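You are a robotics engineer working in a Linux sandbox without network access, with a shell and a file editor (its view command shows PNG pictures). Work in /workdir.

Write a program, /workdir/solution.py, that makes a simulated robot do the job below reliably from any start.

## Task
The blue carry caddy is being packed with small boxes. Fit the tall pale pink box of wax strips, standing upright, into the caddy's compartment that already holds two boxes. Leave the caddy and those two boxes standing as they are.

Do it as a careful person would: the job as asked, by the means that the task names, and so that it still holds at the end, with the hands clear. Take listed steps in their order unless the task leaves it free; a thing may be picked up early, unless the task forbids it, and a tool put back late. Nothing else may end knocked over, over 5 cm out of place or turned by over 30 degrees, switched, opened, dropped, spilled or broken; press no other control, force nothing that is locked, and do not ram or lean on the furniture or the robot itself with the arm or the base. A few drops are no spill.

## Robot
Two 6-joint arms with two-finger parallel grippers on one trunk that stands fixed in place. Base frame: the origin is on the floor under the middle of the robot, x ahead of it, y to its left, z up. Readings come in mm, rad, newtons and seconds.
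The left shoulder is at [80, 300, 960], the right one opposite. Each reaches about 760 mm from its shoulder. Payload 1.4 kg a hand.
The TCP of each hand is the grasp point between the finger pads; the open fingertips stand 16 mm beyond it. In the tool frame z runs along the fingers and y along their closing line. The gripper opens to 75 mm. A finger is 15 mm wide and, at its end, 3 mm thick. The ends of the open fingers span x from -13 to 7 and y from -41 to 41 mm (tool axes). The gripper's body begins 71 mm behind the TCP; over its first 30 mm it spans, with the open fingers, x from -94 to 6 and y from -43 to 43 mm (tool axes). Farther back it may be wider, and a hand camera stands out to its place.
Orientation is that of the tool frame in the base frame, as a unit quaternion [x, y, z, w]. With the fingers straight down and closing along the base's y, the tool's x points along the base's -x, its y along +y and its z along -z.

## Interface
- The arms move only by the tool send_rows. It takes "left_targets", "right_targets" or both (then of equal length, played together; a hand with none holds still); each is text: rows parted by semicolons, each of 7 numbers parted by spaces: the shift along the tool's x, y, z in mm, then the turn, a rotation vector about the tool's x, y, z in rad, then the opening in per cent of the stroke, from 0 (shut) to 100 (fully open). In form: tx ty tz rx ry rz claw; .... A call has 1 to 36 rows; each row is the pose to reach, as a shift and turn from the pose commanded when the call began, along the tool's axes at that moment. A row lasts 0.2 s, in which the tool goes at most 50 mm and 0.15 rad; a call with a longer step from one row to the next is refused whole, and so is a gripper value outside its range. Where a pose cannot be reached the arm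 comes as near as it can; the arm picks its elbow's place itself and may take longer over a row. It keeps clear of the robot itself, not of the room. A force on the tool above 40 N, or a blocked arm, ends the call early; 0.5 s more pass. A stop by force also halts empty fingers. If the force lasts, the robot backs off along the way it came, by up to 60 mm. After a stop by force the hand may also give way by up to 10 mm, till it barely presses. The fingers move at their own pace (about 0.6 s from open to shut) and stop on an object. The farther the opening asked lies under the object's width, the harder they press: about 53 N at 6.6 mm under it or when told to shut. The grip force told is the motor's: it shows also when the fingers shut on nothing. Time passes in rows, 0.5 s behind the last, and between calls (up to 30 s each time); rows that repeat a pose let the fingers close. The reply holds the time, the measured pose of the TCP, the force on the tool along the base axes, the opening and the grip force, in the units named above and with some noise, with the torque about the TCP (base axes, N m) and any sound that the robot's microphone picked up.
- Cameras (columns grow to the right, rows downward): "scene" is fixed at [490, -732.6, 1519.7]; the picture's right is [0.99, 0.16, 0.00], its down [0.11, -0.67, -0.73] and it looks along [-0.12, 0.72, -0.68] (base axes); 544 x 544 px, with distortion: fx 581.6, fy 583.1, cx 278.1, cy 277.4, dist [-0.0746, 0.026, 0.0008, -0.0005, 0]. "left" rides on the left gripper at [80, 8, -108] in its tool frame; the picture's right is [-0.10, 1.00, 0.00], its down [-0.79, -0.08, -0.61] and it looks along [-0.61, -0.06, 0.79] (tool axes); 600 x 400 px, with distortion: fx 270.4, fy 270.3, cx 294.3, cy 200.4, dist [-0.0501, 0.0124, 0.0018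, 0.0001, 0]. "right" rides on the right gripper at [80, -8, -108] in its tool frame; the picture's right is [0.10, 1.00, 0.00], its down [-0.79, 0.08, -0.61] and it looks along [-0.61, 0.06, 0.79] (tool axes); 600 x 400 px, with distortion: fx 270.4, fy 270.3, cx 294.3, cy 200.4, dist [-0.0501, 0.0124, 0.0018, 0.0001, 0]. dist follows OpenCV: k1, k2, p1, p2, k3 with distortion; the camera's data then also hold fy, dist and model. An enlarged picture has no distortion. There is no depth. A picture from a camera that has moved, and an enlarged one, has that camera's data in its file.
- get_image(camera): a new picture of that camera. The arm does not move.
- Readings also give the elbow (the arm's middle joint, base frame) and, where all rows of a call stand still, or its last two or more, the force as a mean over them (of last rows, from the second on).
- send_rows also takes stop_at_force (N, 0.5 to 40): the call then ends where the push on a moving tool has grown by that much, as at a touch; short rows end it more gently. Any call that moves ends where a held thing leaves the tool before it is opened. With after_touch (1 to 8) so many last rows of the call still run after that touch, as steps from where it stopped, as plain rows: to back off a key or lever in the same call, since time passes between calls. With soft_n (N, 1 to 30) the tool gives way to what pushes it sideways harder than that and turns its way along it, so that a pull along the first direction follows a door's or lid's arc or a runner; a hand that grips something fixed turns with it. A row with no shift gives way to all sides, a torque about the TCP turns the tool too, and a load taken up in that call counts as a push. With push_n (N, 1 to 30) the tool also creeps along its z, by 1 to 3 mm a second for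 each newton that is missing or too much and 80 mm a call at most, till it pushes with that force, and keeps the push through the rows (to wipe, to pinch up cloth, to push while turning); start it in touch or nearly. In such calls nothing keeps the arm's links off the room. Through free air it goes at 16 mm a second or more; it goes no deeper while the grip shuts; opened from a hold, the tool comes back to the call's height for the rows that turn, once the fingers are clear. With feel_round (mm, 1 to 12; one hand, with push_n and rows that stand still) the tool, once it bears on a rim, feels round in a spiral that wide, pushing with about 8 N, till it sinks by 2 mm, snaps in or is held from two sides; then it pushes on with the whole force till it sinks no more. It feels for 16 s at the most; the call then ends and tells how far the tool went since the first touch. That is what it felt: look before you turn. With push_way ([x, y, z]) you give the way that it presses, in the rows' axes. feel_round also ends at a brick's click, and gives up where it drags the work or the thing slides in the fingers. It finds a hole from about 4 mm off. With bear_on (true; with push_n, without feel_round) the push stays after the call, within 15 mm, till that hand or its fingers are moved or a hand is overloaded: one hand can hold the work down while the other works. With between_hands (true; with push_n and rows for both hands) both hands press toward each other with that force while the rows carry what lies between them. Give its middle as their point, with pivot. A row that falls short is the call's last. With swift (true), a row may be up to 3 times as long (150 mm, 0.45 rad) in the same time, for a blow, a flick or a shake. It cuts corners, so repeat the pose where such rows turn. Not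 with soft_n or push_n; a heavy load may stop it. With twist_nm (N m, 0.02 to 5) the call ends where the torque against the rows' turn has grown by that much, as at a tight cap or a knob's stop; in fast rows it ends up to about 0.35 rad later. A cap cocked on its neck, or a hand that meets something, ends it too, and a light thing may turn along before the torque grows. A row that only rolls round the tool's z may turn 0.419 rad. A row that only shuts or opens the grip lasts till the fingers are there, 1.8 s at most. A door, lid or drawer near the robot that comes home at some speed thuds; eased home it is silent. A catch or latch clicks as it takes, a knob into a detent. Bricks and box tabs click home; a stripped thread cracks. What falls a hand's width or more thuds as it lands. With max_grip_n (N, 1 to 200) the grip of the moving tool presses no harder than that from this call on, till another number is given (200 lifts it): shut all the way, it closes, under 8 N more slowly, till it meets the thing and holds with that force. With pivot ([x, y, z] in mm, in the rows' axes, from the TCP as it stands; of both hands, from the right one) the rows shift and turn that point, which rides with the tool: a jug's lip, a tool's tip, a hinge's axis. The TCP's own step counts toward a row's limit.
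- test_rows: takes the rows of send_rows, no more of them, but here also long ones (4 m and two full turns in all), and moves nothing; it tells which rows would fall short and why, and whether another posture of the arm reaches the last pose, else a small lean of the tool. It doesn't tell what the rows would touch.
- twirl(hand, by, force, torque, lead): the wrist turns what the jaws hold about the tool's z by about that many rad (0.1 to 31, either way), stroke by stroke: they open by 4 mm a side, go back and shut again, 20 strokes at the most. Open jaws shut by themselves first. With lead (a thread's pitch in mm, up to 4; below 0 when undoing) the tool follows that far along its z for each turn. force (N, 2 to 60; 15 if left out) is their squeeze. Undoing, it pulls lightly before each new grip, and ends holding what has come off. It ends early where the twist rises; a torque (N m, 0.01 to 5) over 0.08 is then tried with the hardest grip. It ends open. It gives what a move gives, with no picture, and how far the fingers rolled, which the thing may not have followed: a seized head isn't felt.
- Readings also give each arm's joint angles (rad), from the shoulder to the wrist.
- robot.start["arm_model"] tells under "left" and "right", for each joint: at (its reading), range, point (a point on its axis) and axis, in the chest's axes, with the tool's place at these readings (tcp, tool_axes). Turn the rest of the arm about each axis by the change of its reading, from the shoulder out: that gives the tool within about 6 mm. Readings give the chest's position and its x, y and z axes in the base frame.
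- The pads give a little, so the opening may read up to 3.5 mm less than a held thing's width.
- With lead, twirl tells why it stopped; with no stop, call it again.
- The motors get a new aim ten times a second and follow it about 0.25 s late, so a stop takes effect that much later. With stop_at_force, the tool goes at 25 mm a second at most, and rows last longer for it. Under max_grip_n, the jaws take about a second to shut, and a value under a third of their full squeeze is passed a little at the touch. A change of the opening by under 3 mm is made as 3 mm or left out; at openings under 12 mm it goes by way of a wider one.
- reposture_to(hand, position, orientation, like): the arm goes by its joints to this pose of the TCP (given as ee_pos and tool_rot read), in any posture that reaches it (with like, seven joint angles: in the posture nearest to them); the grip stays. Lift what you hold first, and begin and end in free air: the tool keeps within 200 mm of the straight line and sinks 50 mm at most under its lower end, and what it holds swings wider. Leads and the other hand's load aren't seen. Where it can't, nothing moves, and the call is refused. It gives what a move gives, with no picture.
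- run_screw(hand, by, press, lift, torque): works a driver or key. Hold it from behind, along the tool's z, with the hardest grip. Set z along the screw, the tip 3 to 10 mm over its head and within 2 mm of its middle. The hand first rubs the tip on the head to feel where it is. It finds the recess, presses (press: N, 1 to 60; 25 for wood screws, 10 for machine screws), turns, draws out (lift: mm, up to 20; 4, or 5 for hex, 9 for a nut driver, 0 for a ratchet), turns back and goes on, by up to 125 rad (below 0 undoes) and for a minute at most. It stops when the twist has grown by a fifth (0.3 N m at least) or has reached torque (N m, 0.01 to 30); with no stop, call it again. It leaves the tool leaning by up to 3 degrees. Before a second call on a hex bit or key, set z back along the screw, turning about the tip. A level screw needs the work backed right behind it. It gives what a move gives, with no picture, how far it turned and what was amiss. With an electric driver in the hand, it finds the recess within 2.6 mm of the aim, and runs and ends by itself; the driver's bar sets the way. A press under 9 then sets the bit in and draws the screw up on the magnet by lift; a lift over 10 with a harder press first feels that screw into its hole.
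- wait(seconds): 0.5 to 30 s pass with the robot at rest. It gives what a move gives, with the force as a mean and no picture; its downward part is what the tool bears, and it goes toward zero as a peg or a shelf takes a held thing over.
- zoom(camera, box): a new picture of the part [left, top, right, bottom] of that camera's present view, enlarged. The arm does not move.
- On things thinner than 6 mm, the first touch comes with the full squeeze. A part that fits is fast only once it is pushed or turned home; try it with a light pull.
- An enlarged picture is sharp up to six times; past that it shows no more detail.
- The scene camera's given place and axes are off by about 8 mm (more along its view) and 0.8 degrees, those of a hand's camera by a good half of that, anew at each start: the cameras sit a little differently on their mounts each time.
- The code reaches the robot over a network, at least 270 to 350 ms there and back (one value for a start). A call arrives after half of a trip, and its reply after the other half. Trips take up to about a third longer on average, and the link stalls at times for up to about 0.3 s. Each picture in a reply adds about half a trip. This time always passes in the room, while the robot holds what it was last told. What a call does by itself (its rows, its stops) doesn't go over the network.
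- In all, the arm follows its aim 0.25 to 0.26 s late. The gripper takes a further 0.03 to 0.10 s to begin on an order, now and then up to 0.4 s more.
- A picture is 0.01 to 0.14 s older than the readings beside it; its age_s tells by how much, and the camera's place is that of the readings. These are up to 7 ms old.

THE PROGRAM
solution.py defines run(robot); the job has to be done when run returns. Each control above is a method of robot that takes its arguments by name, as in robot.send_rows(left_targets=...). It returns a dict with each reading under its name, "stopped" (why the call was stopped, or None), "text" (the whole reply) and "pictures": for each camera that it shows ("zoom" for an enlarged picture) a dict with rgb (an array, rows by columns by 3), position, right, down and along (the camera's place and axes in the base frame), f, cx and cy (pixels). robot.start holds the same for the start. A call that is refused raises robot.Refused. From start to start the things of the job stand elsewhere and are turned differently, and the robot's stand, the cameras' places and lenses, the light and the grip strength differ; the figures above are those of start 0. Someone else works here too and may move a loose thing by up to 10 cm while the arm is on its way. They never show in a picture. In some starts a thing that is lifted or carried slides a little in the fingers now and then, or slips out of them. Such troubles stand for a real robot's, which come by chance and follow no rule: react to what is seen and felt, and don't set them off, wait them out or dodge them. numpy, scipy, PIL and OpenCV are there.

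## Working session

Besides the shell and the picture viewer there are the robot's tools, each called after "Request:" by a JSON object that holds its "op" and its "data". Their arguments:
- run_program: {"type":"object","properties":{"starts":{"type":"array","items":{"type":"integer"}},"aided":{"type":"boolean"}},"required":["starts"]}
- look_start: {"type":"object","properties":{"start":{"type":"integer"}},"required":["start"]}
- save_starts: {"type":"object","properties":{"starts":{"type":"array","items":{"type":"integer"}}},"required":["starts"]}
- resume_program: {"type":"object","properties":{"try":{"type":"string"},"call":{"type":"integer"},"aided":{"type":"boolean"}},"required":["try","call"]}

Start 0 reads:
clock: 0.0
left_ee_pos: [398.1, 300.7, 885.0]
left_tool_rot: [0.0, 1.0, -0.003, 0.002]
left_wrist_force: [0.5, 0.3, -0.6]
left_wrist_torque: [-0.02, 0.0, -0.01]
left_gripper_width: 75.0
left_grasp_force: 0.1
left_joint angles: [-0.005, 0.468, 0.0, 1.627, 1.044, 1.564, -0.005]
left_elbow: [198.8, 301.1, 1195.9]
right_ee_pos: [306.9, -299.1, 884.2]
right_tool_rot: [-0.001, 1.0, 0.004, 0.003]
right_wrist_force: [0.2, 0.4, -0.4]
right_wrist_torque: [-0.01, -0.03, 0.0]
right_gripper_width: 75.0
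right_grasp_force: 0.1
right_joint angles: [-0.002, 0.14, 0.0, 2.065, 0.932, 1.562, -0.003]
right_elbow: [117.1, -300.0, 1220.9]
chest position: [0.1, -0.0, 960.0]
chest axes: [[1.0, 0.0, 0.0], [0.0, 1.0, 0.0], [0.0, 0.0, 1.0]]
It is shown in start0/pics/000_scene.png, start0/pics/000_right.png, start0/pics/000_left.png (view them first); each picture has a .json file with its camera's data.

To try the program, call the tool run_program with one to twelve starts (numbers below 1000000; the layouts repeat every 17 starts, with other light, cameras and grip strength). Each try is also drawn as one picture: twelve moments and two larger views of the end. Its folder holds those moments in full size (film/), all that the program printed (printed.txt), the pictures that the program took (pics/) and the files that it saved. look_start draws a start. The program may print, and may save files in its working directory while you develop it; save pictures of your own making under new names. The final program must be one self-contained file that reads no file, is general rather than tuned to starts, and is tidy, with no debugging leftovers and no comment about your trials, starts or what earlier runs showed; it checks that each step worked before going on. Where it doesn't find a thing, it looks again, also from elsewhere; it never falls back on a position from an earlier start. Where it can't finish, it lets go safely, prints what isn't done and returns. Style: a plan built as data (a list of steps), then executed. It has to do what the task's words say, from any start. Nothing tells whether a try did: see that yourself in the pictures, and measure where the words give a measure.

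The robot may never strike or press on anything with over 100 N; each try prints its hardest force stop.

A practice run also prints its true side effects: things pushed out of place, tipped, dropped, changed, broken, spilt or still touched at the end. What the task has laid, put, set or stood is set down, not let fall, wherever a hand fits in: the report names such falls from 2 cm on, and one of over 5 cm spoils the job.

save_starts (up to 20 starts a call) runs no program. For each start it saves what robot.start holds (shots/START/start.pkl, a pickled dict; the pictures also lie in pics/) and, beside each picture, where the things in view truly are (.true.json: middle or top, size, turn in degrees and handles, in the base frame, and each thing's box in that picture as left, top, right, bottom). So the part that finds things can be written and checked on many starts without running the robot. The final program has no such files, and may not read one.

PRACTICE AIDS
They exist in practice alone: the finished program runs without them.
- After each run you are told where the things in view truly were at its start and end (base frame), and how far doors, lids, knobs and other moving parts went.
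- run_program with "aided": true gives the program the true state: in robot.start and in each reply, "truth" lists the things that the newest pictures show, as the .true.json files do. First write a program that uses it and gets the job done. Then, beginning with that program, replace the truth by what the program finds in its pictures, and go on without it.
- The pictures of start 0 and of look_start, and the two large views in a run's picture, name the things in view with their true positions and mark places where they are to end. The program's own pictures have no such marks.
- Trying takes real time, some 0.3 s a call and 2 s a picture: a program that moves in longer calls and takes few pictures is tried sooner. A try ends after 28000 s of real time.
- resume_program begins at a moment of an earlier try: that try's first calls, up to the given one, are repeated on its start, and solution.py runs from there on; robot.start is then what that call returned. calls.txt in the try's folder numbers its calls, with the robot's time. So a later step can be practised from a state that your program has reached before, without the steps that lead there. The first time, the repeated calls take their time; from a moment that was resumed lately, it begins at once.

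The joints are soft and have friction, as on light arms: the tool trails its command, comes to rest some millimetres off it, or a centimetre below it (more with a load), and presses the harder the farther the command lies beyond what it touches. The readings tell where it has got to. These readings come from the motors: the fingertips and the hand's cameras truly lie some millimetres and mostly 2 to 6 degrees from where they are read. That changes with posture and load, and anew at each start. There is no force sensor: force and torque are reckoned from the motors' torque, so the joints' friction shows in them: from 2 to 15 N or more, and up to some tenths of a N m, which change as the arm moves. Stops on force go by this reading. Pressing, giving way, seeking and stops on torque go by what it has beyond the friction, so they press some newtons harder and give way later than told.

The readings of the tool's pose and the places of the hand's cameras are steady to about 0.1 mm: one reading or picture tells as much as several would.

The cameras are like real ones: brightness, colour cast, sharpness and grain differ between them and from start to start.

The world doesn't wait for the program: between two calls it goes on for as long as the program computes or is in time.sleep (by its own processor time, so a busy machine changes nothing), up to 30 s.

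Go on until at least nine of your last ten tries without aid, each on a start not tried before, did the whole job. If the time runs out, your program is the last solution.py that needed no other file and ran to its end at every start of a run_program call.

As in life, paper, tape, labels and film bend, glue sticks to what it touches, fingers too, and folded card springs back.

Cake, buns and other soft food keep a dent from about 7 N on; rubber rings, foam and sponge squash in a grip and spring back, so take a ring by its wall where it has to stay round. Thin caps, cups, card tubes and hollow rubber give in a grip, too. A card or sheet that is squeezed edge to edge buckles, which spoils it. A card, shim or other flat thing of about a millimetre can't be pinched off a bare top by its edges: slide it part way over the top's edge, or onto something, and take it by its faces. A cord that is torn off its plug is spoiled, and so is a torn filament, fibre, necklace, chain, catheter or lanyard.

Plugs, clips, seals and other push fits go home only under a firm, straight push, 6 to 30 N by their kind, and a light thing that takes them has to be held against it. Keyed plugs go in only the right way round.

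```bash
cd /workdir; ls -laR . | head -50; cat start0/pics/*.json; nproc; python3 -c "import cv2, scipy, numpy; print(cv2.__version__, scipy.__version__, numpy.__version__)"; pip list 2>/dev/null
```

```text
.:
total 16
drwxr-xr-x  4 agent agent 4096 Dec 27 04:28 .
drwxr-xr-x 22 root  root  4096 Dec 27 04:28 ..
drwxr-xr-x  2 agent agent 4096 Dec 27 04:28 pics
drwxr-xr-x  3 agent agent 4096 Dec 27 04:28 start0

./pics:
total 8
drwxr-xr-x 2 agent agent 4096 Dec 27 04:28 .
drwxr-xr-x 4 agent agent 4096 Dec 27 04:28 ..

./start0:
total 12
drwxr-xr-x 3 agent agent 4096 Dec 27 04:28 .
drwxr-xr-x 4 agent agent 4096 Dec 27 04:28 ..
drwxr-xr-x 2 agent agent 4096 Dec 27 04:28 pics

./start0/pics:
total 1100
drwxr-xr-x 2 agent agent   4096 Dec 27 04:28 .
drwxr-xr-x 3 agent agent   4096 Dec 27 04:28 ..
-rw-r--r-- 1 agent agent    273 Jan  1  1970 000_left.json
-rw-r--r-- 1 agent agent 336794 Jan  1  1970 000_left.png
-rw-r--r-- 1 agent agent    273 Jan  1  1970 000_right.json
-rw-r--r-- 1 agent agent 369026 Jan  1  1970 000_right.png
-rw-r--r-- 1 agent agent    274 Jan  1  1970 000_scene.json
-rw-r--r-- 1 agent agent 391146 Jan  1  1970 000_scene.png
{"position": [317.4, 309.4, 992.4], "right": [0.097, 0.9952, -0.0063], "down": [0.7844, -0.0726, 0.616], "along": [0.6126, -0.0648, -0.7877], "f": 270.4, "cx": 294.3, "cy": 200.4, "fy": 270.3, "dist": [-0.0501, 0.0124, 0.0018, 0.0001, 0], "model": "radial", "age_s": 0.024}{"position": [226.1, -307.6, 990.6], "right": [-0.0996, 0.995, 0.0093], "down": [0.7838, 0.0727, 0.6167], "along": [0.6129, 0.0687, -0.7872], "f": 270.4, "cx": 294.3, "cy": 200.4, "fy": 270.3, "dist": [-0.0501, 0.0124, 0.0018, 0.0001, 0], "model": "radial", "age_s": 0.031}{"position": [490.0, -732.6, 1519.7], "right": [0.9875, 0.1576, 0.0], "down": [0.1074, -0.6732, -0.7316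], "along": [-0.1153, 0.7225, -0.6817], "f": 581.6, "cx": 278.1, "cy": 277.4, "fy": 583.1, "dist": [-0.0746, 0.026, 0.0008, -0.0005, 0], "model": "radial", "age_s": 0.053}2
4.12.0 1.16.1 2.3.5
```

View /workdir/start0/pics/000_scene.png

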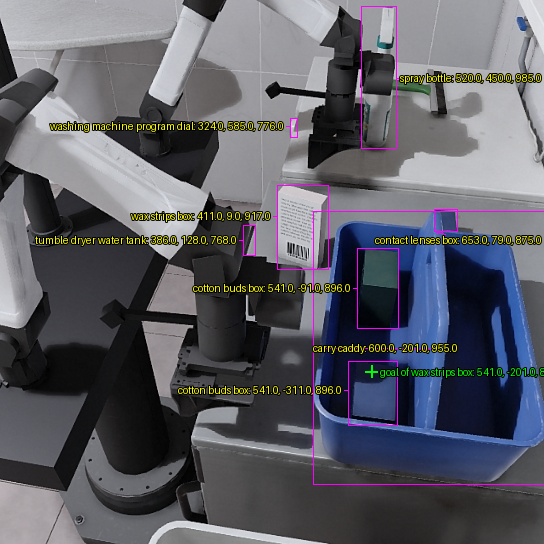

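View /workdir/start0/pics/000_right.png

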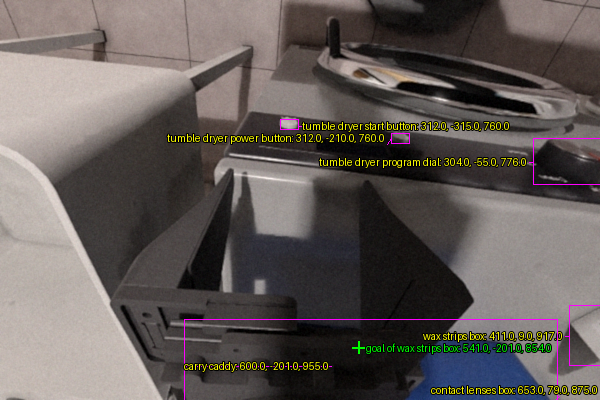

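View /workdir/start0/pics/000_left.png

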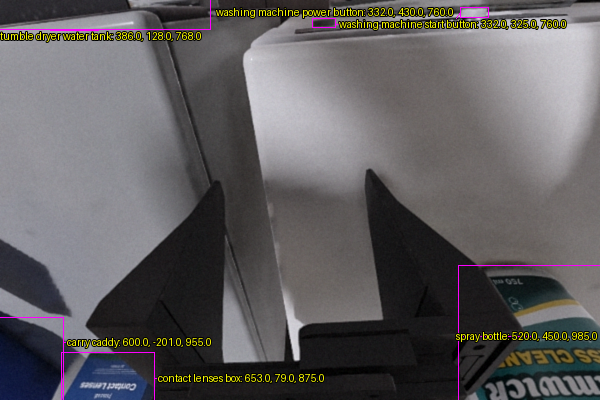

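Request:
{"op": "save_starts", "data": {"starts": [0,1,2,3,4,5,6,7,8,9,10,11,12,13,14,15,16]}}

```text
shots/0: start.pkl, pics/000_scene.true.json, pics/000_right.true.json, pics/000_left.true.json
shots/1: start.pkl, pics/000_scene.true.json, pics/000_right.true.json, pics/000_left.true.json
shots/2: start.pkl, pics/000_scene.true.json, pics/000_right.true.json, pics/000_left.true.json
shots/3: start.pkl, pics/000_scene.true.json, pics/000_right.true.json, pics/000_left.true.json
shots/4: start.pkl, pics/000_scene.true.json, pics/000_right.true.json, pics/000_left.true.json
shots/5: start.pkl, pics/000_scene.true.json, pics/000_right.true.json, pics/000_left.true.json
shots/6: start.pkl, pics/000_scene.true.json, pics/000_right.true.json, pics/000_left.true.json
shots/7: start.pkl, pics/000_scene.true.json, pics/000_right.true.json, pics/000_left.true.json
shots/8: start.pkl, pics/000_scene.true.json, pics/000_right.true.json, pics/000_left.true.json
shots/9: start.pkl, pics/000_scene.true.json, pics/000_right.true.json, pics/000_left.true.json
shots/10: start.pkl, pics/000_scene.true.json, pics/000_right.true.json, pics/000_left.true.json
shots/11: start.pkl, pics/000_scene.true.json, pics/000_right.true.json, pics/000_left.true.json
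shots/12: start.pkl, pics/000_scene.true.json, pics/000_right.true.json, pics/000_left.true.json
shots/13: start.pkl, pics/000_scene.true.json, pics/000_right.true.json, pics/000_left.true.json
shots/14: start.pkl, pics/000_scene.true.json, pics/000_right.true.json, pics/000_left.true.json
shots/15: start.pkl, pics/000_scene.true.json, pics/000_right.true.json, pics/000_left.true.json
shots/16: start.pkl, pics/000_scene.true.json, pics/000_right.true.json, pics/000_left.true.json
```

```bash
cd /workdir; ls shots/0 shots/0/pics; cat shots/0/pics/000_scene.true.json; python3 -c "
import pickle
s=pickle.load(open('shots/0/start.pkl','rb'))
for k,v in s.items():
    if k=='pictures':
        for c,p in v.items(): print(c,{a:(b if a!='rgb' else b.shape) for a,b in p.items()})
    else: print(k,':',v)
"
python3 -c "
import cv2,numpy as np
ims=[cv2.imread(f'shots/{i}/pics/000_scene.png') for i in range(17)]
for i,im in enumerate(ims): cv2.putText(im,str(i),(5,25),0,1,(0,0,255),2); print(im.shape)
ims.append(ims[0]*0)
for k in range(3):
    cv2.imwrite(f'pics/m{k}.png',np.vstack([np.hstack(ims[k*6:k*6+3]),np.hstack(ims[k*6+3:k*6+6])]))
"
```

```text
shots/0:
pics
start.pkl

shots/0/pics:
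000_left.json
000_left.png
000_left.true.json
000_right.json
000_right.png
000_right.true.json
000_scene.json
000_scene.png
000_scene.true.json
{"time_s": 0.0, "things": [{"name": "wax strips box", "centre": [411.0, 9.0, 917.0], "size": [75.0, 25.0, 135.0], "yaw": 164.0, "tilt": 0, "foot_top_z": [850.0, 985.0], "box": [277, 185, 328, 269]}, {"name": "caddy", "top": [541.0, -201.0, 854.0], "size": [316.0, 99.0], "yaw": -90.0}, {"name": "tumble dryer start button", "centre": [312.0, -315.0, 760.0], "handles": [[310.0, -315.0, 760.0]], "moves": "slides", "axis": [1.0, 0.0, 0.0], "now": -0.0, "shut_open": [0.0, 2.0]}, {"name": "washing machine start button", "centre": [332.0, 325.0, 760.0], "handles": [[330.0, 325.0, 760.0]], "moves": "slides", "axis": [1.0, 0.0, 0.0], "now": -0.0, "shut_open": [0.0, 2.0]}, {"name": "tumble dryer power button", "centre": [312.0, -210.0, 760.0], "handles": [[310.0, -210.0, 760.0]], "moves": "slides", "axis": [1.0, 0.0, 0.0], "now": -0.0, "shut_open": [0.0, 2.0]}, {"name": "washing machine power button", "centre": [332.0, 430.0, 760.0], "handles": [[330.0, 430.0, 760.0]], "moves": "slides", "axis": [1.0, 0.0, 0.0], "now": -0.0, "shut_open": [0.0, 2.0]}, {"name": "spray bottle", "centre": [520.0, 450.0, 985.0], "size": [111.0, 58.0, 270.0], "yaw": -90.0, "tilt": 0, "foot_top_z": [850.0, 1120.0], "box": [361, 6, 396, 148]}, {"name": "tumble dryer water tank", "centre": [386.0, 128.0, 768.0], "handles": [[290.0, 130.0, 751.0]], "moves": "slides", "axis": [-1.0, 0.0, 0.0], "now": 0.0, "shut_open": [0.0, 200.0], "box": [243, 225, 255, 255]}, {"name": "cotton buds box", "centre": [541.0, -311.0, 896.0], "size": [80.0, 50.0, 85.0], "yaw": -90.0, "tilt": 0, "foot_top_z": [854.0, 939.0], "box": [348, 361, 397, 425]}, {"name": "tumble dryer program dial",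 "centre": [304.0, -55.0, 776.0], "handles": [[302.0, -55.0, 776.0]], "moves": "turns", "axis": [1.0, 0.0, 0.0], "pivot": [314.0, -55.0, 776.0], "now": 0.0, "shut_open": [0.0, 315.0]}, {"name": "carry caddy", "centre": [600.0, -201.0, 955.0], "size": [360.0, 260.0, 210.0], "yaw": -90.0, "tilt": 0, "foot_top_z": [850.0, 1060.0], "handles": [[600.0, -201.0, 1048.0]], "box": [313, 211, 548, 484]}, {"name": "washing machine program dial", "centre": [324.0, 585.0, 776.0], "handles": [[322.0, 585.0, 776.0]], "moves": "turns", "axis": [1.0, 0.0, 0.0], "pivot": [334.0, 585.0, 776.0], "now": 0.0, "shut_open": [0.0, 315.0], "box": [290, 118, 297, 137]}, {"name": "cotton buds box", "centre": [541.0, -91.0, 896.0], "size": [80.0, 50.0, 85.0], "yaw": -90.0, "tilt": 0, "foot_top_z": [854.0, 939.0], "box": [357, 248, 398, 328]}, {"name": "contact lenses box", "centre": [653.0, 79.0, 875.0], "size": [90.0, 35.0, 50.0], "yaw": -90.0, "tilt": 0, "foot_top_z": [850.0, 900.0], "box": [434, 209, 457, 231]}]}stopped : None
text : clock: 0.0
left_ee_pos: [398.1, 300.7, 885.0]
left_tool_rot: [0.0, 1.0, -0.003, 0.002]
left_wrist_force: [0.5, 0.3, -0.6]
left_wrist_torque: [-0.02, 0.0, -0.01]
left_gripper_width: 75.0
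left_grasp_force: 0.1
left_joint angles: [-0.005, 0.468, 0.0, 1.627, 1.044, 1.564, -0.005]
left_elbow: [198.8, 301.1, 1195.9]
right_ee_pos: [306.9, -299.1, 884.2]
right_tool_rot: [-0.001, 1.0, 0.004, 0.003]
right_wrist_force: [0.2, 0.4, -0.4]
right_wrist_torque: [-0.01, -0.03, 0.0]
right_gripper_width: 75.0
right_grasp_force: 0.1
right_joint angles: [-0.002, 0.14, 0.0, 2.065, 0.932, 1.562, -0.003]
right_elbow: [117.1, -300.0, 1220.9]
chest position: [0.1, -0.0, 960.0]
chest axes: [[1.0, 0.0, 0.0], [0.0, 1.0, 0.0], [0.0, 0.0, 1.0]]
clock : 0.0
left_ee_pos : [398.1, 300.7, 885.0]
left_tool_rot : [0.0, 1.0, -0.003, 0.002]
left_wrist_force : [0.5, 0.3, -0.6]
left_wrist_torque : [-0.02, 0.0, -0.01]
left_gripper_width : 75.0
left_grasp_force : 0.1
left_joint angles : [-0.005, 0.468, 0.0, 1.627, 1.044, 1.564, -0.005]
left_elbow : [198.8, 301.1, 1195.9]
right_ee_pos : [306.9, -299.1, 884.2]
right_tool_rot : [-0.001, 1.0, 0.004, 0.003]
right_wrist_force : [0.2, 0.4, -0.4]
right_wrist_torque : [-0.01, -0.03, 0.0]
right_gripper_width : 75.0
right_grasp_force : 0.1
right_joint angles : [-0.002, 0.14, 0.0, 2.065, 0.932, 1.562, -0.003]
right_elbow : [117.1, -300.0, 1220.9]
chest position : [0.1, -0.0, 960.0]
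chest axes : [[1.0, 0.0, 0.0], [0.0, 1.0, 0.0], [0.0, 0.0, 1.0]]
scene {'position': array([ 490. , -732.6, 1519.7]), 'right': array([0.9875, 0.1576, 0.    ]), 'down': array([ 0.1074, -0.6732, -0.7316]), 'along': array([-0.1153,  0.7225, -0.6817]), 'f': 581.6, 'cx': 278.1, 'cy': 277.4, 'fy': 583.1, 'dist': array([-0.0746,  0.026 ,  0.0008, -0.0005,  0.    ]), 'model': 'radial', 'age_s': 0.053, 'rgb': (544, 544, 3)}
right {'position': array([ 226.1, -307.6,  990.6]), 'right': array([-0.0996,  0.995 ,  0.0093]), 'down': array([0.7838, 0.0727, 0.6167]), 'along': array([ 0.6129,  0.0687, -0.7872]), 'f': 270.4, 'cx': 294.3, 'cy': 200.4, 'fy': 270.3, 'dist': array([-0.0501,  0.0124,  0.0018,  0.0001,  0.    ]), 'model': 'radial', 'age_s': 0.031, 'rgb': (400, 600, 3)}
left {'position': array([317.4, 309.4, 992.4]), 'right': array([ 0.097 ,  0.9952, -0.0063]), 'down': array([ 0.7844, -0.0726,  0.616 ]), 'along': array([ 0.6126, -0.0648, -0.7877]), 'f': 270.4, 'cx': 294.3, 'cy': 200.4, 'fy': 270.3, 'dist': array([-0.0501,  0.0124,  0.0018,  0.0001,  0.    ]), 'model': 'radial', 'age_s': 0.024, 'rgb': (400, 600, 3)}
arm_model : {'left': {'at': [-0.00471, 0.46688, 0.0, 1.62665, 1.04388, 1.56364, -0.00436], 'range': [[-2.58309, 3.01942], [-1.53589, 2.05949], [0.0, 0.0], [0.03491, 3.05433], [-1.53589, 1.53589], [0.03491, 3.10669], [-2.05949, 2.05949]], 'point': [[60.0, 300.0, -40.9], [80.0, 300.1, 0.0], [80.0, 300.1, 0.0], [198.8, 300.6, 235.7], [441.1, 301.8, 165.4], [480.9, 302.0, 91.6], [441.5, 301.5, 56.1]], 'axis': [[0.0, 0.0, -1.0], [-0.0047, 1.0, 0.0], [0.0, 0.0, 0.0], [-0.0047, 1.0, 0.0], [-0.0047, 1.0, 0.0], [1.0, 0.0047, 0.0042], [-0.0043, 0.0071, 1.0]], 'slides': [False, False, False, False, False, False, False], 'tcp': [398.1, 300.6, -75.1], 'tool_axes': [[-1.0, -0.0003, -0.0043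], [-0.0002, 1.0, -0.0071], [0.0043, -0.0071, -1.0]]}, 'right': {'at': [-0.00157, 0.1391, 0.0, 2.06525, 0.93235, 1.56155, -0.00384], 'range': [[-2.58309, 3.01942], [-1.53589, 2.05949], [0.0, 0.0], [0.03491, 3.05433], [-1.53589, 1.53589], [0.03491, 3.10669], [-2.05949, 2.05949]], 'point': [[60.0, -300.0, -40.9], [80.0, -300.0, 0.0], [80.0, -300.0, 0.0], [116.6, -300.1, 261.4], [349.6, -300.4, 164.7], [389.5, -300.5, 90.9], [350.1, -300.1, 55.5]], 'axis': [[0.0, 0.0, 1.0], [0.0016, 1.0, 0.0], [0.0, 0.0, 0.0], [0.0016, 1.0, 0.0], [0.0016, 1.0, 0.0], [-1.0, 0.0016, -0.0049], [0.0049, 0.0093, -0.9999]], 'slides': [False, False, False, False, False, False, False], 'tcp': [306.8, -299.0, -75.8], 'tool_axes': [[-1.0, -0.0022, -0.0049], [-0.0022, 1.0, 0.0093], [0.0049, 0.0093, -0.9999]]}}
(544, 544, 3)
(544, 544, 3)
(544, 544, 3)
(544, 544, 3)
(544, 544, 3)
(544, 544, 3)
(544, 544, 3)
(544, 544, 3)
(544, 544, 3)
(544, 544, 3)
(544, 544, 3)
(544, 544, 3)
(544, 544, 3)
(544, 544, 3)
(544, 544, 3)
(544, 544, 3)
(544, 544, 3)
```

View /workdir/pics/m0.png

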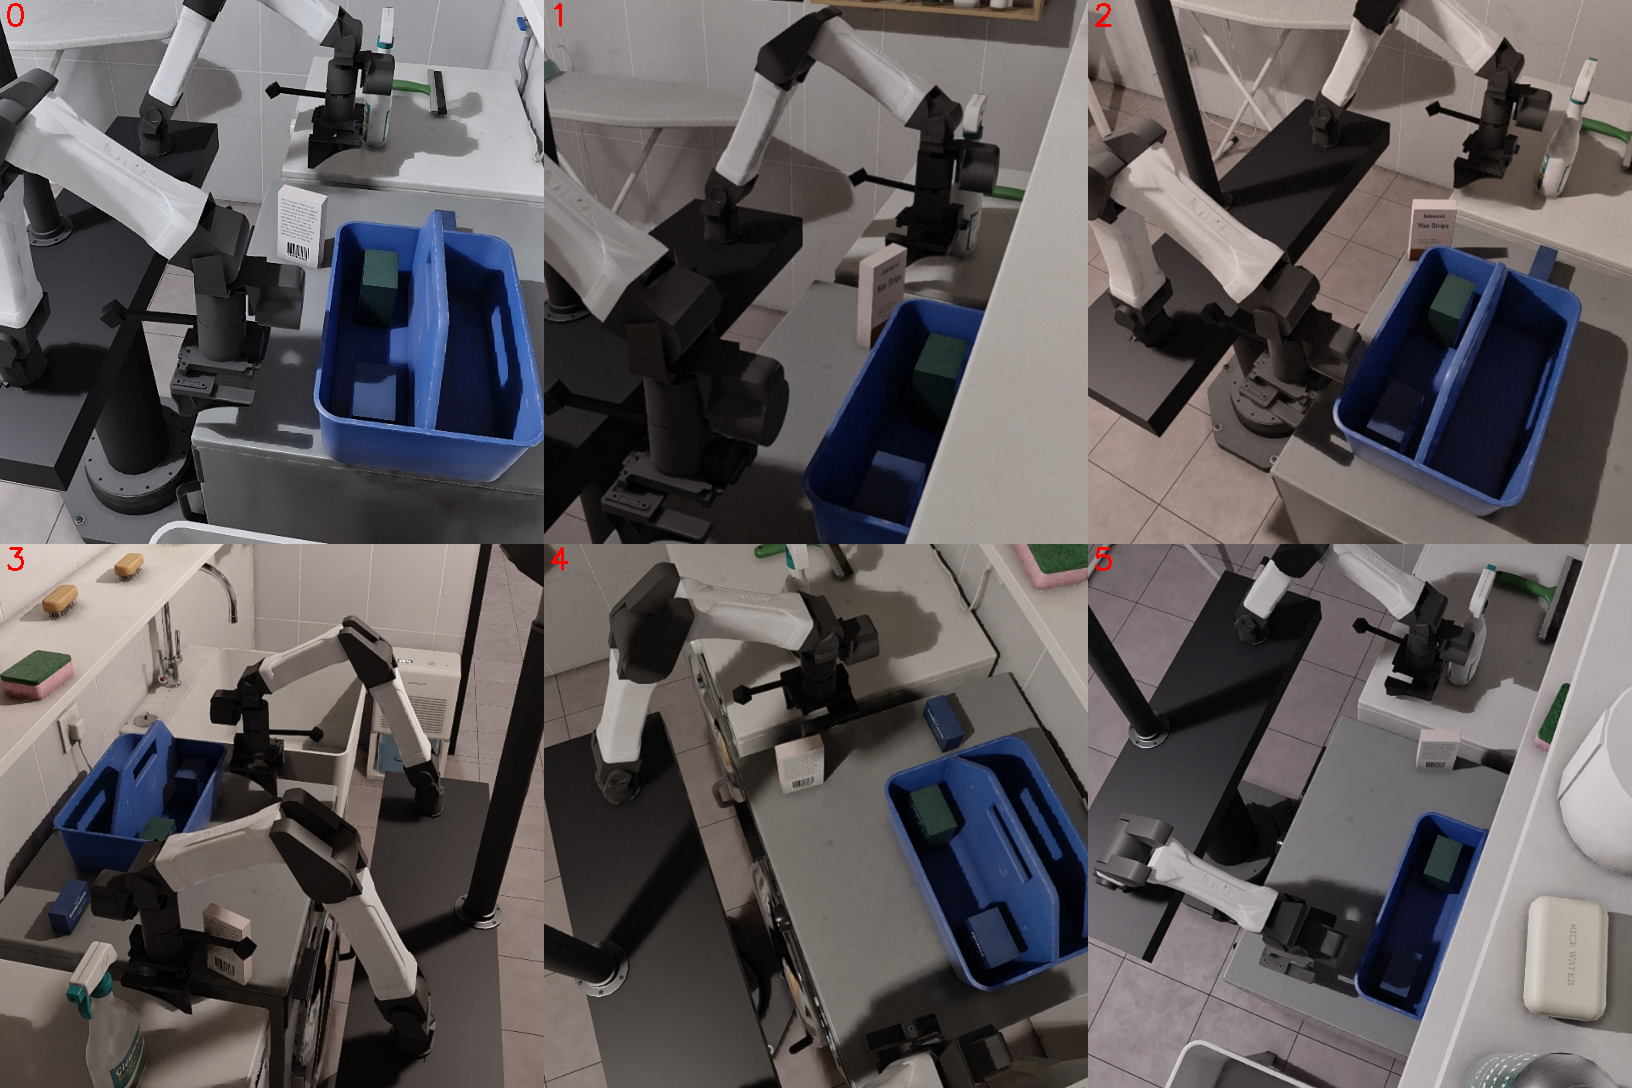

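View /workdir/pics/m1.png

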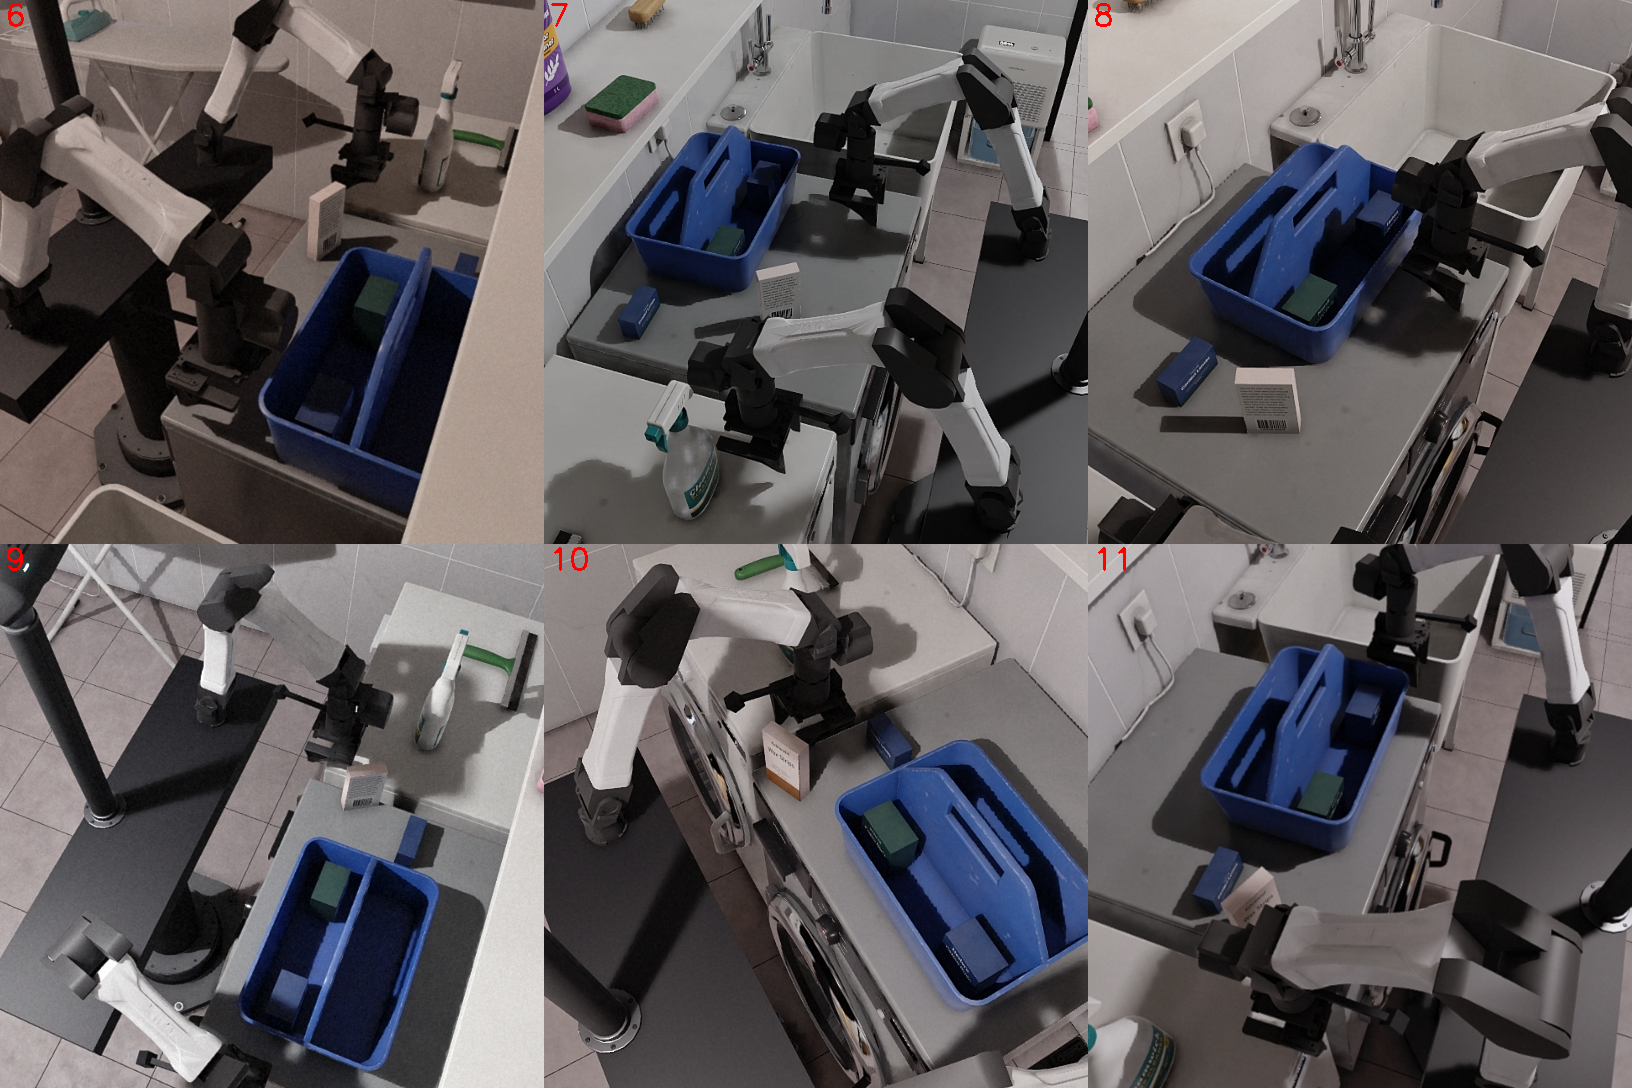

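View /workdir/pics/m2.png

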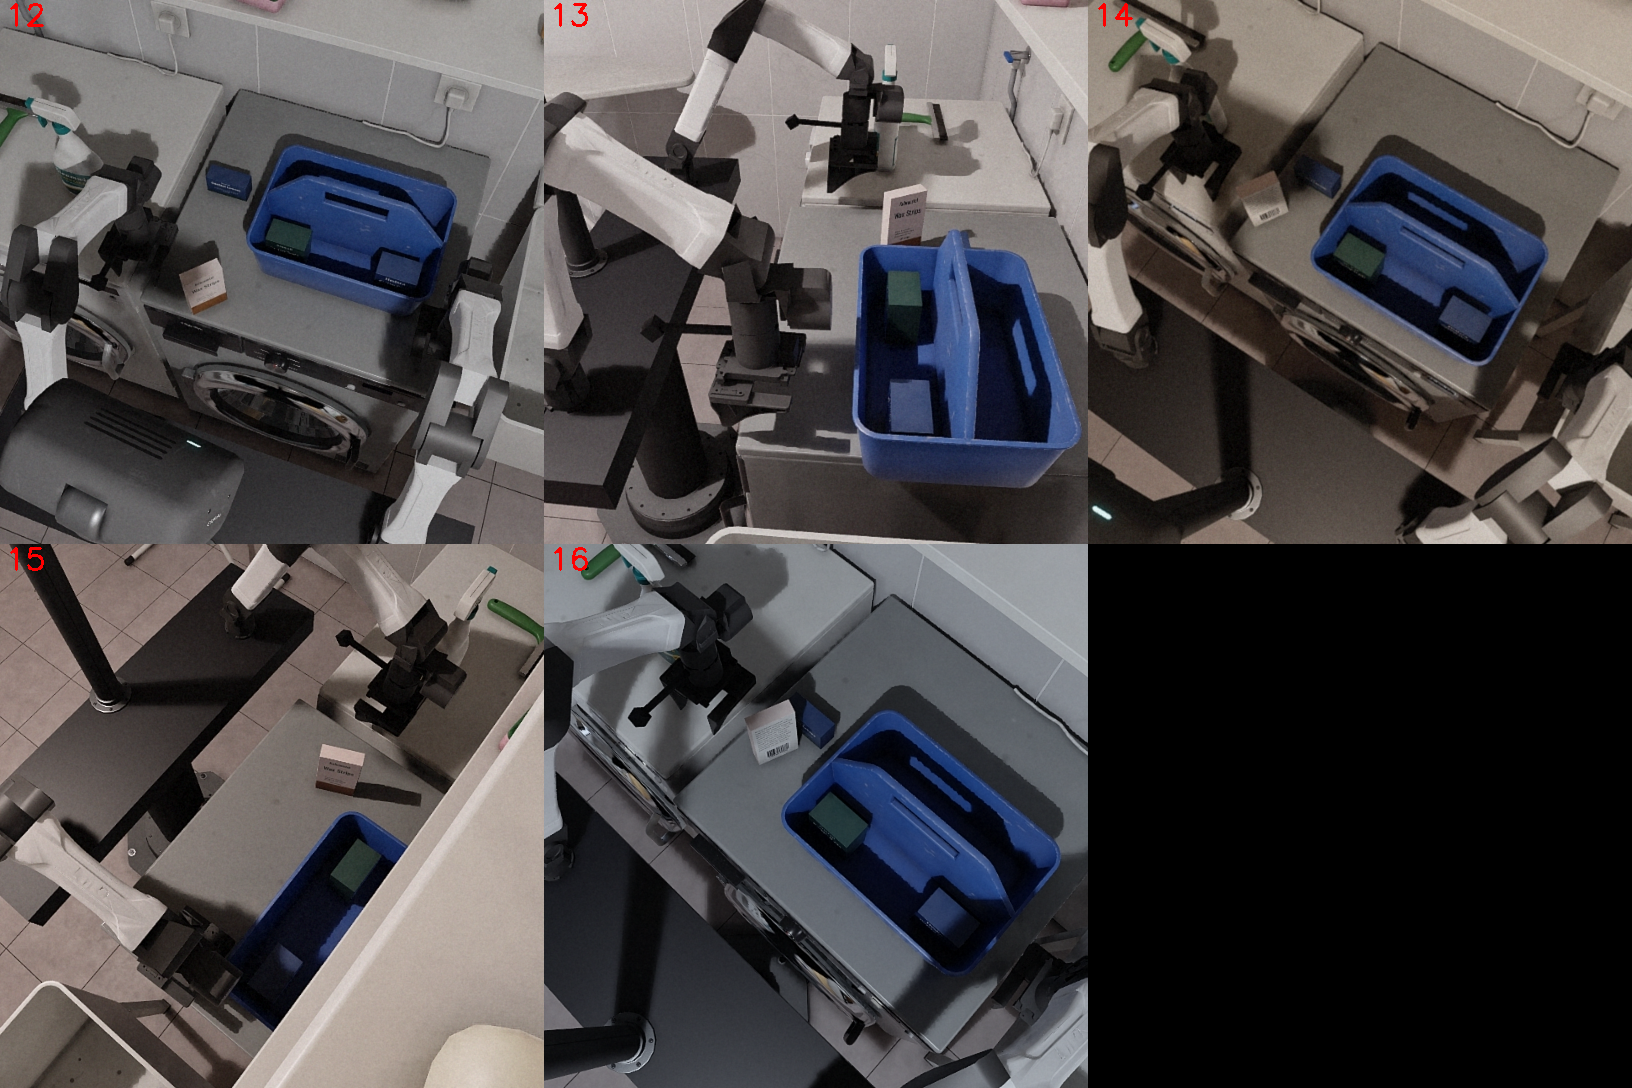

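```bash
cd /workdir; python3 -c "
import pickle,json
for i in range(17):
    s=pickle.load(open(f'shots/{i}/start.pkl','rb'))
    p=s['pictures']['scene']
    print(i,'L',s['left_ee_pos'],'R',s['right_ee_pos'],'chest',s['chest position'],'cam',p['position'],p['along'],p['f'])
    T={}
    for c in ['scene','left','right']:
      for t in json.load(open(f'shots/{i}/pics/000_{c}.true.json'))['things']:
        T[(t['name'],str(t.get('centre')))]=t
    for t in T.values():
        if 'moves' in t: 
            if 'dryer start' in t['name']: print('    ',t['name'],t['centre'],t['axis'])
            continue
        print('    ',t['name'],t.get('centre',t.get('top')),t['size'],t['yaw'])
"
```

```text
0 L [398.1, 300.7, 885.0] R [306.9, -299.1, 884.2] chest [0.1, -0.0, 960.0] cam [ 490.  -732.6 1519.7] [-0.1153  0.7225 -0.6817] 581.6
     wax strips box [411.0, 9.0, 917.0] [75.0, 25.0, 135.0] 164.0
     caddy [541.0, -201.0, 854.0] [316.0, 99.0] -90.0
     tumble dryer start button [312.0, -315.0, 760.0] [1.0, 0.0, 0.0]
     spray bottle [520.0, 450.0, 985.0] [111.0, 58.0, 270.0] -90.0
     cotton buds box [541.0, -311.0, 896.0] [80.0, 50.0, 85.0] -90.0
     carry caddy [600.0, -201.0, 955.0] [360.0, 260.0, 210.0] -90.0
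     cotton buds box [541.0, -91.0, 896.0] [80.0, 50.0, 85.0] -90.0
     contact lenses box [653.0, 79.0, 875.0] [90.0, 35.0, 50.0] -90.0
1 L [397.5, 300.6, 886.0] R [306.6, -299.4, 884.5] chest [0.1, 0.1, 960.1] cam [ 636.2 -678.6 1417.9] [-0.3139  0.8084 -0.4979] 678.1
     wax strips box [418.0, 120.0, 917.0] [75.0, 25.0, 135.0] 69.0
     tumble dryer start button [262.0, -315.0, 760.0] [1.0, 0.0, 0.0]
     spray bottle [470.0, 450.0, 985.0] [111.0, 58.0, 270.0] -90.0
     cotton buds box [534.0, -230.0, 896.0] [80.0, 50.0, 85.0] -90.0
     cotton buds box [534.0, -10.0, 896.0] [80.0, 50.0, 85.0] -90.0
     carry caddy [593.0, -120.0, 955.0] [360.0, 260.0, 210.0] -90.0
     squeegee [550.0, 700.0, 862.0] [250.0, 180.0, 25.0] -90.0
2 L [396.7, 300.1, 885.4] R [308.0, -300.1, 884.7] chest [-0.1, -0.0, 960.0] cam [ 610.2 -578.5 1603. ] [-0.2912  0.5629 -0.7736] 527.3
     wax strips box [411.0, 75.0, 917.0] [75.0, 25.0, 135.0] 26.0
     caddy [503.0, -170.0, 854.0] [316.0, 99.0] -90.0
     tumble dryer start button [362.0, -365.0, 760.0] [1.0, 0.0, 0.0]
     cotton buds box [503.0, -280.0, 896.0] [80.0, 50.0, 85.0] -90.0
     spray bottle [570.0, 400.0, 985.0] [111.0, 58.0, 270.0] -90.0
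     carry caddy [562.0, -170.0, 955.0] [360.0, 260.0, 210.0] -90.0
     contact lenses box [615.0, 110.0, 875.0] [90.0, 35.0, 50.0] -90.0
     cotton buds box [503.0, -60.0, 896.0] [80.0, 50.0, 85.0] -90.0
     squeegee [650.0, 650.0, 862.0] [250.0, 180.0, 25.0] -90.0
3 L [402.7, 297.4, 890.0] R [398.1, -300.8, 884.4] chest [-0.1, 0.1, 959.9] cam [ 135.4  926.2 1747.4] [ 0.1594 -0.7589 -0.6314] 678.1
     wax strips box [368.0, 223.0, 917.0] [75.0, 25.0, 135.0] -19.0
     caddy [574.0, -120.0, 854.0] [316.0, 99.0] -90.0
     spray bottle [470.0, 450.0, 985.0] [111.0, 58.0, 270.0] -90.0
     cotton buds box [574.0, -230.0, 896.0] [80.0, 50.0, 85.0] -90.0
     carry caddy [633.0, -120.0, 955.0] [360.0, 260.0, 210.0] -90.0
     contact lenses box [686.0, 160.0, 875.0] [90.0, 35.0, 50.0] -90.0
     cotton buds box [574.0, -10.0, 896.0] [80.0, 50.0, 85.0] -90.0Traceback (most recent call last):
  File "<string>", line 15, in <module>
    print('    ',t['name'],t.get('centre',t.get('top')),t['size'],t['yaw'])
                                                        ~^^^^^^^^
KeyError: 'size'
```

```bash
cd /workdir; python3 -c "
import pickle,json
for i in range(17):
    s=pickle.load(open(f'shots/{i}/start.pkl','rb'))
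    p=s['pictures']['scene']
    print(i,'L',s['left_ee_pos'],'R',s['right_ee_pos'],'cam',p['position'],p['f'], 'hf',s['pictures']['left']['f'])
    T={}
    for c in ['scene','left','right']:
      for t in json.load(open(f'shots/{i}/pics/000_{c}.true.json'))['things']:
        T[(t['name'],str(t.get('centre')))]=t
    o=[]
    for t in sorted(T.values(),key=lambda t:t['name']):
        if 'moves' in t or t['name'] in ('squeegee','cotton buds box'): continue
        o.append('%s %s %s'%(t['name'][:7],[int(x) for x in t.get('centre',t.get('top'))],t.get('yaw')))
    print('     ','; '.join(o))
"
```

```text
0 L [398.1, 300.7, 885.0] R [306.9, -299.1, 884.2] cam [ 490.  -732.6 1519.7] 581.6 hf 270.4
      caddy [541, -201, 854] -90.0; carry c [600, -201, 955] -90.0; contact [653, 79, 875] -90.0; spray b [520, 450, 985] -90.0; wax str [411, 9, 917] 164.0
1 L [397.5, 300.6, 886.0] R [306.6, -299.4, 884.5] cam [ 636.2 -678.6 1417.9] 678.1 hf 270.4
      carry c [593, -120, 955] -90.0; spray b [470, 450, 985] -90.0; wax str [418, 120, 917] 69.0
2 L [396.7, 300.1, 885.4] R [308.0, -300.1, 884.7] cam [ 610.2 -578.5 1603. ] 527.3 hf 270.4
      caddy [503, -170, 854] -90.0; carry c [562, -170, 955] -90.0; contact [615, 110, 875] -90.0; spray b [570, 400, 985] -90.0; wax str [411, 75, 917] 26.0
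3 L [402.7, 297.4, 890.0] R [398.1, -300.8, 884.4] cam [ 135.4  926.2 1747.4] 678.1 hf 270.4
      caddy [574, -120, 854] -90.0; carry c [633, -120, 955] -90.0; contact [686, 160, 875] -90.0; spray b [470, 450, 985] -90.0; tumble  [830, -187, 878] None; wax str [368, 223, 917] -19.0
4 L [396.8, 302.8, 886.1] R [307.4, -300.8, 884.7] cam [ 239.7 -235.7 1789.7] 572.9 hf 270.4
      caddy [538, -70, 854] -90.0; carry c [597, -70, 955] -90.0; contact [650, 210, 875] -90.0; spray b [470, 500, 985] -90.0; wax str [367, 199, 917] 177.0
5 L [398.1, 297.8, 885.0] R [396.7, -299.6, 884.2] cam [ 627.3 -428.9 2135.5] 678.1 hf 270.4
      caddy [625, -170, 854] -90.0; carry c [684, -170, 955] -90.0; contact [737, 110, 875] -90.0; spray b [520, 400, 985] -90.0; wax str [540, 151, 917] -160.0
6 L [397.5, 300.8, 886.1] R [398.4, -298.5, 884.9] cam [ 716.9 -684.4 1495. ] 530.4 hf 270.4
      caddy [591, -184, 854] -90.0; carry c [650, -184, 955] -90.0; contact [703, 96, 875] -90.0; spray b [570, 450, 985] -90.0; wax str [438, 98, 917] -108.0
7 L [398.0, 299.5, 885.6] R [398.0, -298.6, 884.8] cam [ 193.5  803.1 1868.7] 678.1 hf 270.4
      caddy [651, -170, 854] -90.0; carry c [710, -170, 955] -90.0; contact [763, 110, 875] -90.0; spray b [520, 400, 985] -90.0; wax str [508, 28, 917] 34.0
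8 L [307.0, 300.2, 884.7] R [304.7, -299.8, 883.7] cam [ 107.9  378.7 1724. ] 678.1 hf 270.4
      caddy [491, -232, 854] -90.0; carry c [550, -232, 955] -90.0; contact [603, 48, 875] -90.0; spray b [470, 400, 985] -90.0; wax str [449, 48, 917] 29.0
9 L [306.2, 302.3, 884.5] R [377.9, -408.7, 884.0] cam [ 516.9 -487.6 2100.9] 678.1 hf 270.4
      caddy [447, -120, 854] -90.0; carry c [506, -120, 955] -90.0; contact [559, 160, 875] -90.0; spray b [520, 450, 985] -90.0; wax str [435, 218, 917] -148.0
10 L [398.9, 300.6, 887.4] R [379.8, -407.3, 885.1] cam [ 103.4 -316.8 1786.1] 653.4 hf 270.4
      caddy [435, -70, 854] -90.0; carry c [494, -70, 955] -90.0; contact [547, 210, 875] -90.0; spray b [520, 500, 985] -90.0; wax str [360, 231, 917] -69.0
11 L [305.7, 302.2, 884.5] R [379.5, -407.4, 884.4] cam [ 207.1  463.4 1651.5] 547.8 hf 270.4
      caddy [438, -120, 854] -90.0; carry c [497, -120, 955] -90.0; contact [550, 160, 875] -90.0; spray b [520, 450, 985] -90.0; wax str [457, 204, 917] -113.0
12 L [398.5, 300.2, 887.2] R [398.4, -302.9, 885.8] cam [ -61.9 -151.3 2076.1] 678.1 hf 270.4
      caddy [555, -70, 854] -90.0; carry c [614, -70, 955] -90.0; contact [667, 210, 875] -90.0; spray b [570, 500, 985] -90.0; wax str [406, 157, 917] -44.0
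13 L [399.4, 300.5, 885.0] R [305.8, -300.1, 884.0] cam [ 475.9 -761.1 1482.3] 541.7 hf 270.4
      carry c [600, -230, 955] -90.0; contact [653, 50, 875] -90.0; spray b [520, 450, 985] -90.0; wax str [548, 89, 917] 27.0
14 L [378.9, 408.7, 869.3] R [377.3, -406.6, 884.7] cam [ 154.  -136.4 1878.4] 555.6 hf 270.4
      caddy [414, -70, 854] -90.0; carry c [473, -70, 955] -90.0; contact [526, 210, 875] -90.0; spray b [520, 500, 985] -90.0; wax str [415, 255, 917] 148.0
15 L [398.5, 297.7, 886.4] R [399.4, -299.9, 885.1] cam [ 601.9 -264.7 1785.5] 523.2 hf 270.4
      caddy [571, -120, 854] -90.0; carry c [630, -120, 955] -90.0; contact [683, 160, 875] -90.0; spray b [470, 450, 985] -90.0; wax str [444, 120, 917] 23.0
16 L [397.7, 302.9, 884.8] R [377.4, -409.4, 883.2] cam [ 188.5 -182.4 1830.8] 611.2 hf 270.4
      caddy [413, -120, 854] -90.0; carry c [472, -120, 955] -90.0; contact [525, 160, 875] -90.0; spray b [470, 450, 985] -90.0; wax str [453, 171, 917] 159.0
```

Request:
{"op": "save_starts", "data": {"starts": [17,18,19,20,21,22,23,24,25,26,27,28,29,30,31,32,33]}}

```text
shots/17: start.pkl, pics/000_scene.true.json, pics/000_right.true.json, pics/000_left.true.json
shots/18: start.pkl, pics/000_scene.true.json, pics/000_right.true.json, pics/000_left.true.json
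shots/19: start.pkl, pics/000_scene.true.json, pics/000_right.true.json, pics/000_left.true.json
shots/20: start.pkl, pics/000_scene.true.json, pics/000_right.true.json, pics/000_left.true.json
shots/21: start.pkl, pics/000_scene.true.json, pics/000_right.true.json, pics/000_left.true.json
shots/22: start.pkl, pics/000_scene.true.json, pics/000_right.true.json, pics/000_left.true.json
shots/23: start.pkl, pics/000_scene.true.json, pics/000_right.true.json, pics/000_left.true.json
shots/24: start.pkl, pics/000_scene.true.json, pics/000_right.true.json, pics/000_left.true.json
shots/25: start.pkl, pics/000_scene.true.json, pics/000_right.true.json, pics/000_left.true.json
shots/26: start.pkl, pics/000_scene.true.json, pics/000_right.true.json, pics/000_left.true.json
shots/27: start.pkl, pics/000_scene.true.json, pics/000_right.true.json, pics/000_left.true.json
shots/28: start.pkl, pics/000_scene.true.json, pics/000_right.true.json, pics/000_left.true.json
shots/29: start.pkl, pics/000_scene.true.json, pics/000_right.true.json, pics/000_left.true.json
shots/30: start.pkl, pics/000_scene.true.json, pics/000_right.true.json, pics/000_left.true.json
shots/31: start.pkl, pics/000_scene.true.json, pics/000_right.true.json, pics/000_left.true.json
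shots/32: start.pkl, pics/000_scene.true.json, pics/000_right.true.json, pics/000_left.true.json
shots/33: start.pkl, pics/000_scene.true.json, pics/000_right.true.json, pics/000_left.true.json
```

```bash
cd /workdir; python3 -c "
import pickle,json
for i in range(17,34):
    s=pickle.load(open(f'shots/{i}/start.pkl','rb'))
    p=s['pictures']['scene']
    print(i,'L',s['left_ee_pos'],'R',s['right_ee_pos'],'cam',p['position'],p['f'], 'hf',s['pictures']['left']['f'])
    T={}
    for c in ['scene','left','right']:
      for t in json.load(open(f'shots/{i}/pics/000_{c}.true.json'))['things']:
        T[(t['name'],str(t.get('centre')))]=t
    o=[]
    for t in sorted(T.values(),key=lambda t:t['name']):
        if t['name'][:5] not in ('wax s','carry'): continue
        o.append('%s %s %s'%(t['name'][:7],[int(x) for x in t.get('centre',t.get('top'))],t.get('yaw')))
    print('     ','; '.join(o))
"
python3 -c "
import cv2,numpy as np
ims=[cv2.imread(f'shots/{i}/pics/000_scene.png') for i in range(17,34)]
for i,im in enumerate(ims): cv2.putText(im,str(i+17),(5,25),0,1,(0,0,255),2)
ims.append(ims[0]*0)
cv2.imwrite(f'pics/m0.png',cv2.resize(np.vstack([np.hstack(ims[k*6:k*6+6]) for k in range(3)]),None,fx=.55,fy=.55,interpolation=cv2.INTER_AREA))
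"
```

```text
17 L [398.1, 299.4, 885.5] R [306.8, -298.9, 884.1] cam [ 519.4 -734.5 1509.4] 575.5 hf 270.4
      carry c [600, -201, 955] -90.0; wax str [411, 9, 917] 164.0
18 L [397.9, 297.5, 886.2] R [306.8, -298.0, 884.4] cam [  27.1  584.  1981.9] 678.1 hf 270.4
      carry c [593, -120, 955] -90.0; wax str [418, 120, 917] 69.0
19 L [396.6, 303.6, 885.0] R [308.2, -300.1, 884.5] cam [ 336.7 -897.7 1831.4] 678.1 hf 270.4
      carry c [562, -170, 955] -90.0; wax str [411, 75, 917] 26.0
20 L [400.4, 298.4, 889.7] R [398.3, -302.5, 884.5] cam [ 309.2 -254.6 1834. ] 576.0 hf 270.4
      carry c [633, -120, 955] -90.0; wax str [368, 223, 917] -19.0
21 L [396.8, 302.8, 886.0] R [307.2, -300.8, 884.6] cam [ 146.2 -214.7 1776.1] 545.5 hf 270.4
      carry c [597, -70, 955] -90.0; wax str [367, 199, 917] 177.0
22 L [397.9, 297.8, 884.9] R [396.5, -299.9, 884.3] cam [ 609.6 -287.9 1813.3] 512.8 hf 270.4
      carry c [684, -170, 955] -90.0; wax str [540, 151, 917] -160.0
23 L [397.4, 300.3, 885.7] R [398.2, -299.7, 884.5] cam [  761.1 -1290.4  1965.4] 678.1 hf 270.4
      carry c [650, -184, 955] -90.0; wax str [438, 98, 917] -108.0
24 L [397.8, 303.2, 885.5] R [397.6, -302.9, 884.5] cam [ 482.   707.  1497.5] 678.1 hf 270.4
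      carry c [710, -170, 955] -90.0; wax str [508, 28, 917] 34.0
25 L [306.9, 299.9, 884.2] R [304.4, -300.6, 883.8] cam [ 218.4  456.6 1705. ] 509.6 hf 270.4
      carry c [550, -232, 955] -90.0; wax str [449, 48, 917] 29.0
26 L [306.2, 302.2, 884.7] R [378.0, -408.6, 884.2] cam [ 233.3 -520.8 1694.2] 466.8 hf 270.4
      carry c [506, -120, 955] -90.0; wax str [435, 218, 917] -148.0
27 L [398.8, 300.6, 887.3] R [380.0, -407.0, 884.9] cam [ -70.  -298.9 2117.4] 678.1 hf 270.4
      carry c [494, -70, 955] -90.0; wax str [360, 231, 917] -69.0
28 L [306.3, 302.2, 884.8] R [379.3, -407.4, 884.5] cam [ 702.1 -610.8 1503.8] 583.2 hf 270.4
      carry c [497, -120, 955] -90.0; wax str [457, 204, 917] -113.0
29 L [398.2, 302.2, 887.2] R [398.5, -300.0, 885.9] cam [ 168.  -515.4 1600.5] 575.9 hf 270.4
      carry c [614, -70, 955] -90.0; wax str [406, 157, 917] -44.0
30 L [399.5, 300.5, 884.9] R [305.7, -300.3, 883.9] cam [ 275.1 -759.6 1454.2] 600.5 hf 270.4
      carry c [600, -230, 955] -90.0; wax str [548, 89, 917] 27.0
31 L [379.4, 409.6, 870.2] R [375.4, -407.8, 884.7] cam [ 264.2 -300.9 1851. ] 630.9 hf 270.4
      carry c [473, -70, 955] -90.0; wax str [415, 255, 917] 148.0
32 L [398.5, 299.9, 886.9] R [399.5, -300.0, 885.6] cam [ 215.4 -519.4 1641.9] 601.1 hf 270.4
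      carry c [630, -120, 955] -90.0; wax str [444, 120, 917] 23.0
33 L [397.8, 303.5, 885.3] R [378.8, -407.1, 884.7] cam [ 376.7 -242.9 1827.9] 626.7 hf 270.4
      carry c [472, -120, 955] -90.0; wax str [453, 171, 917] 159.0
```

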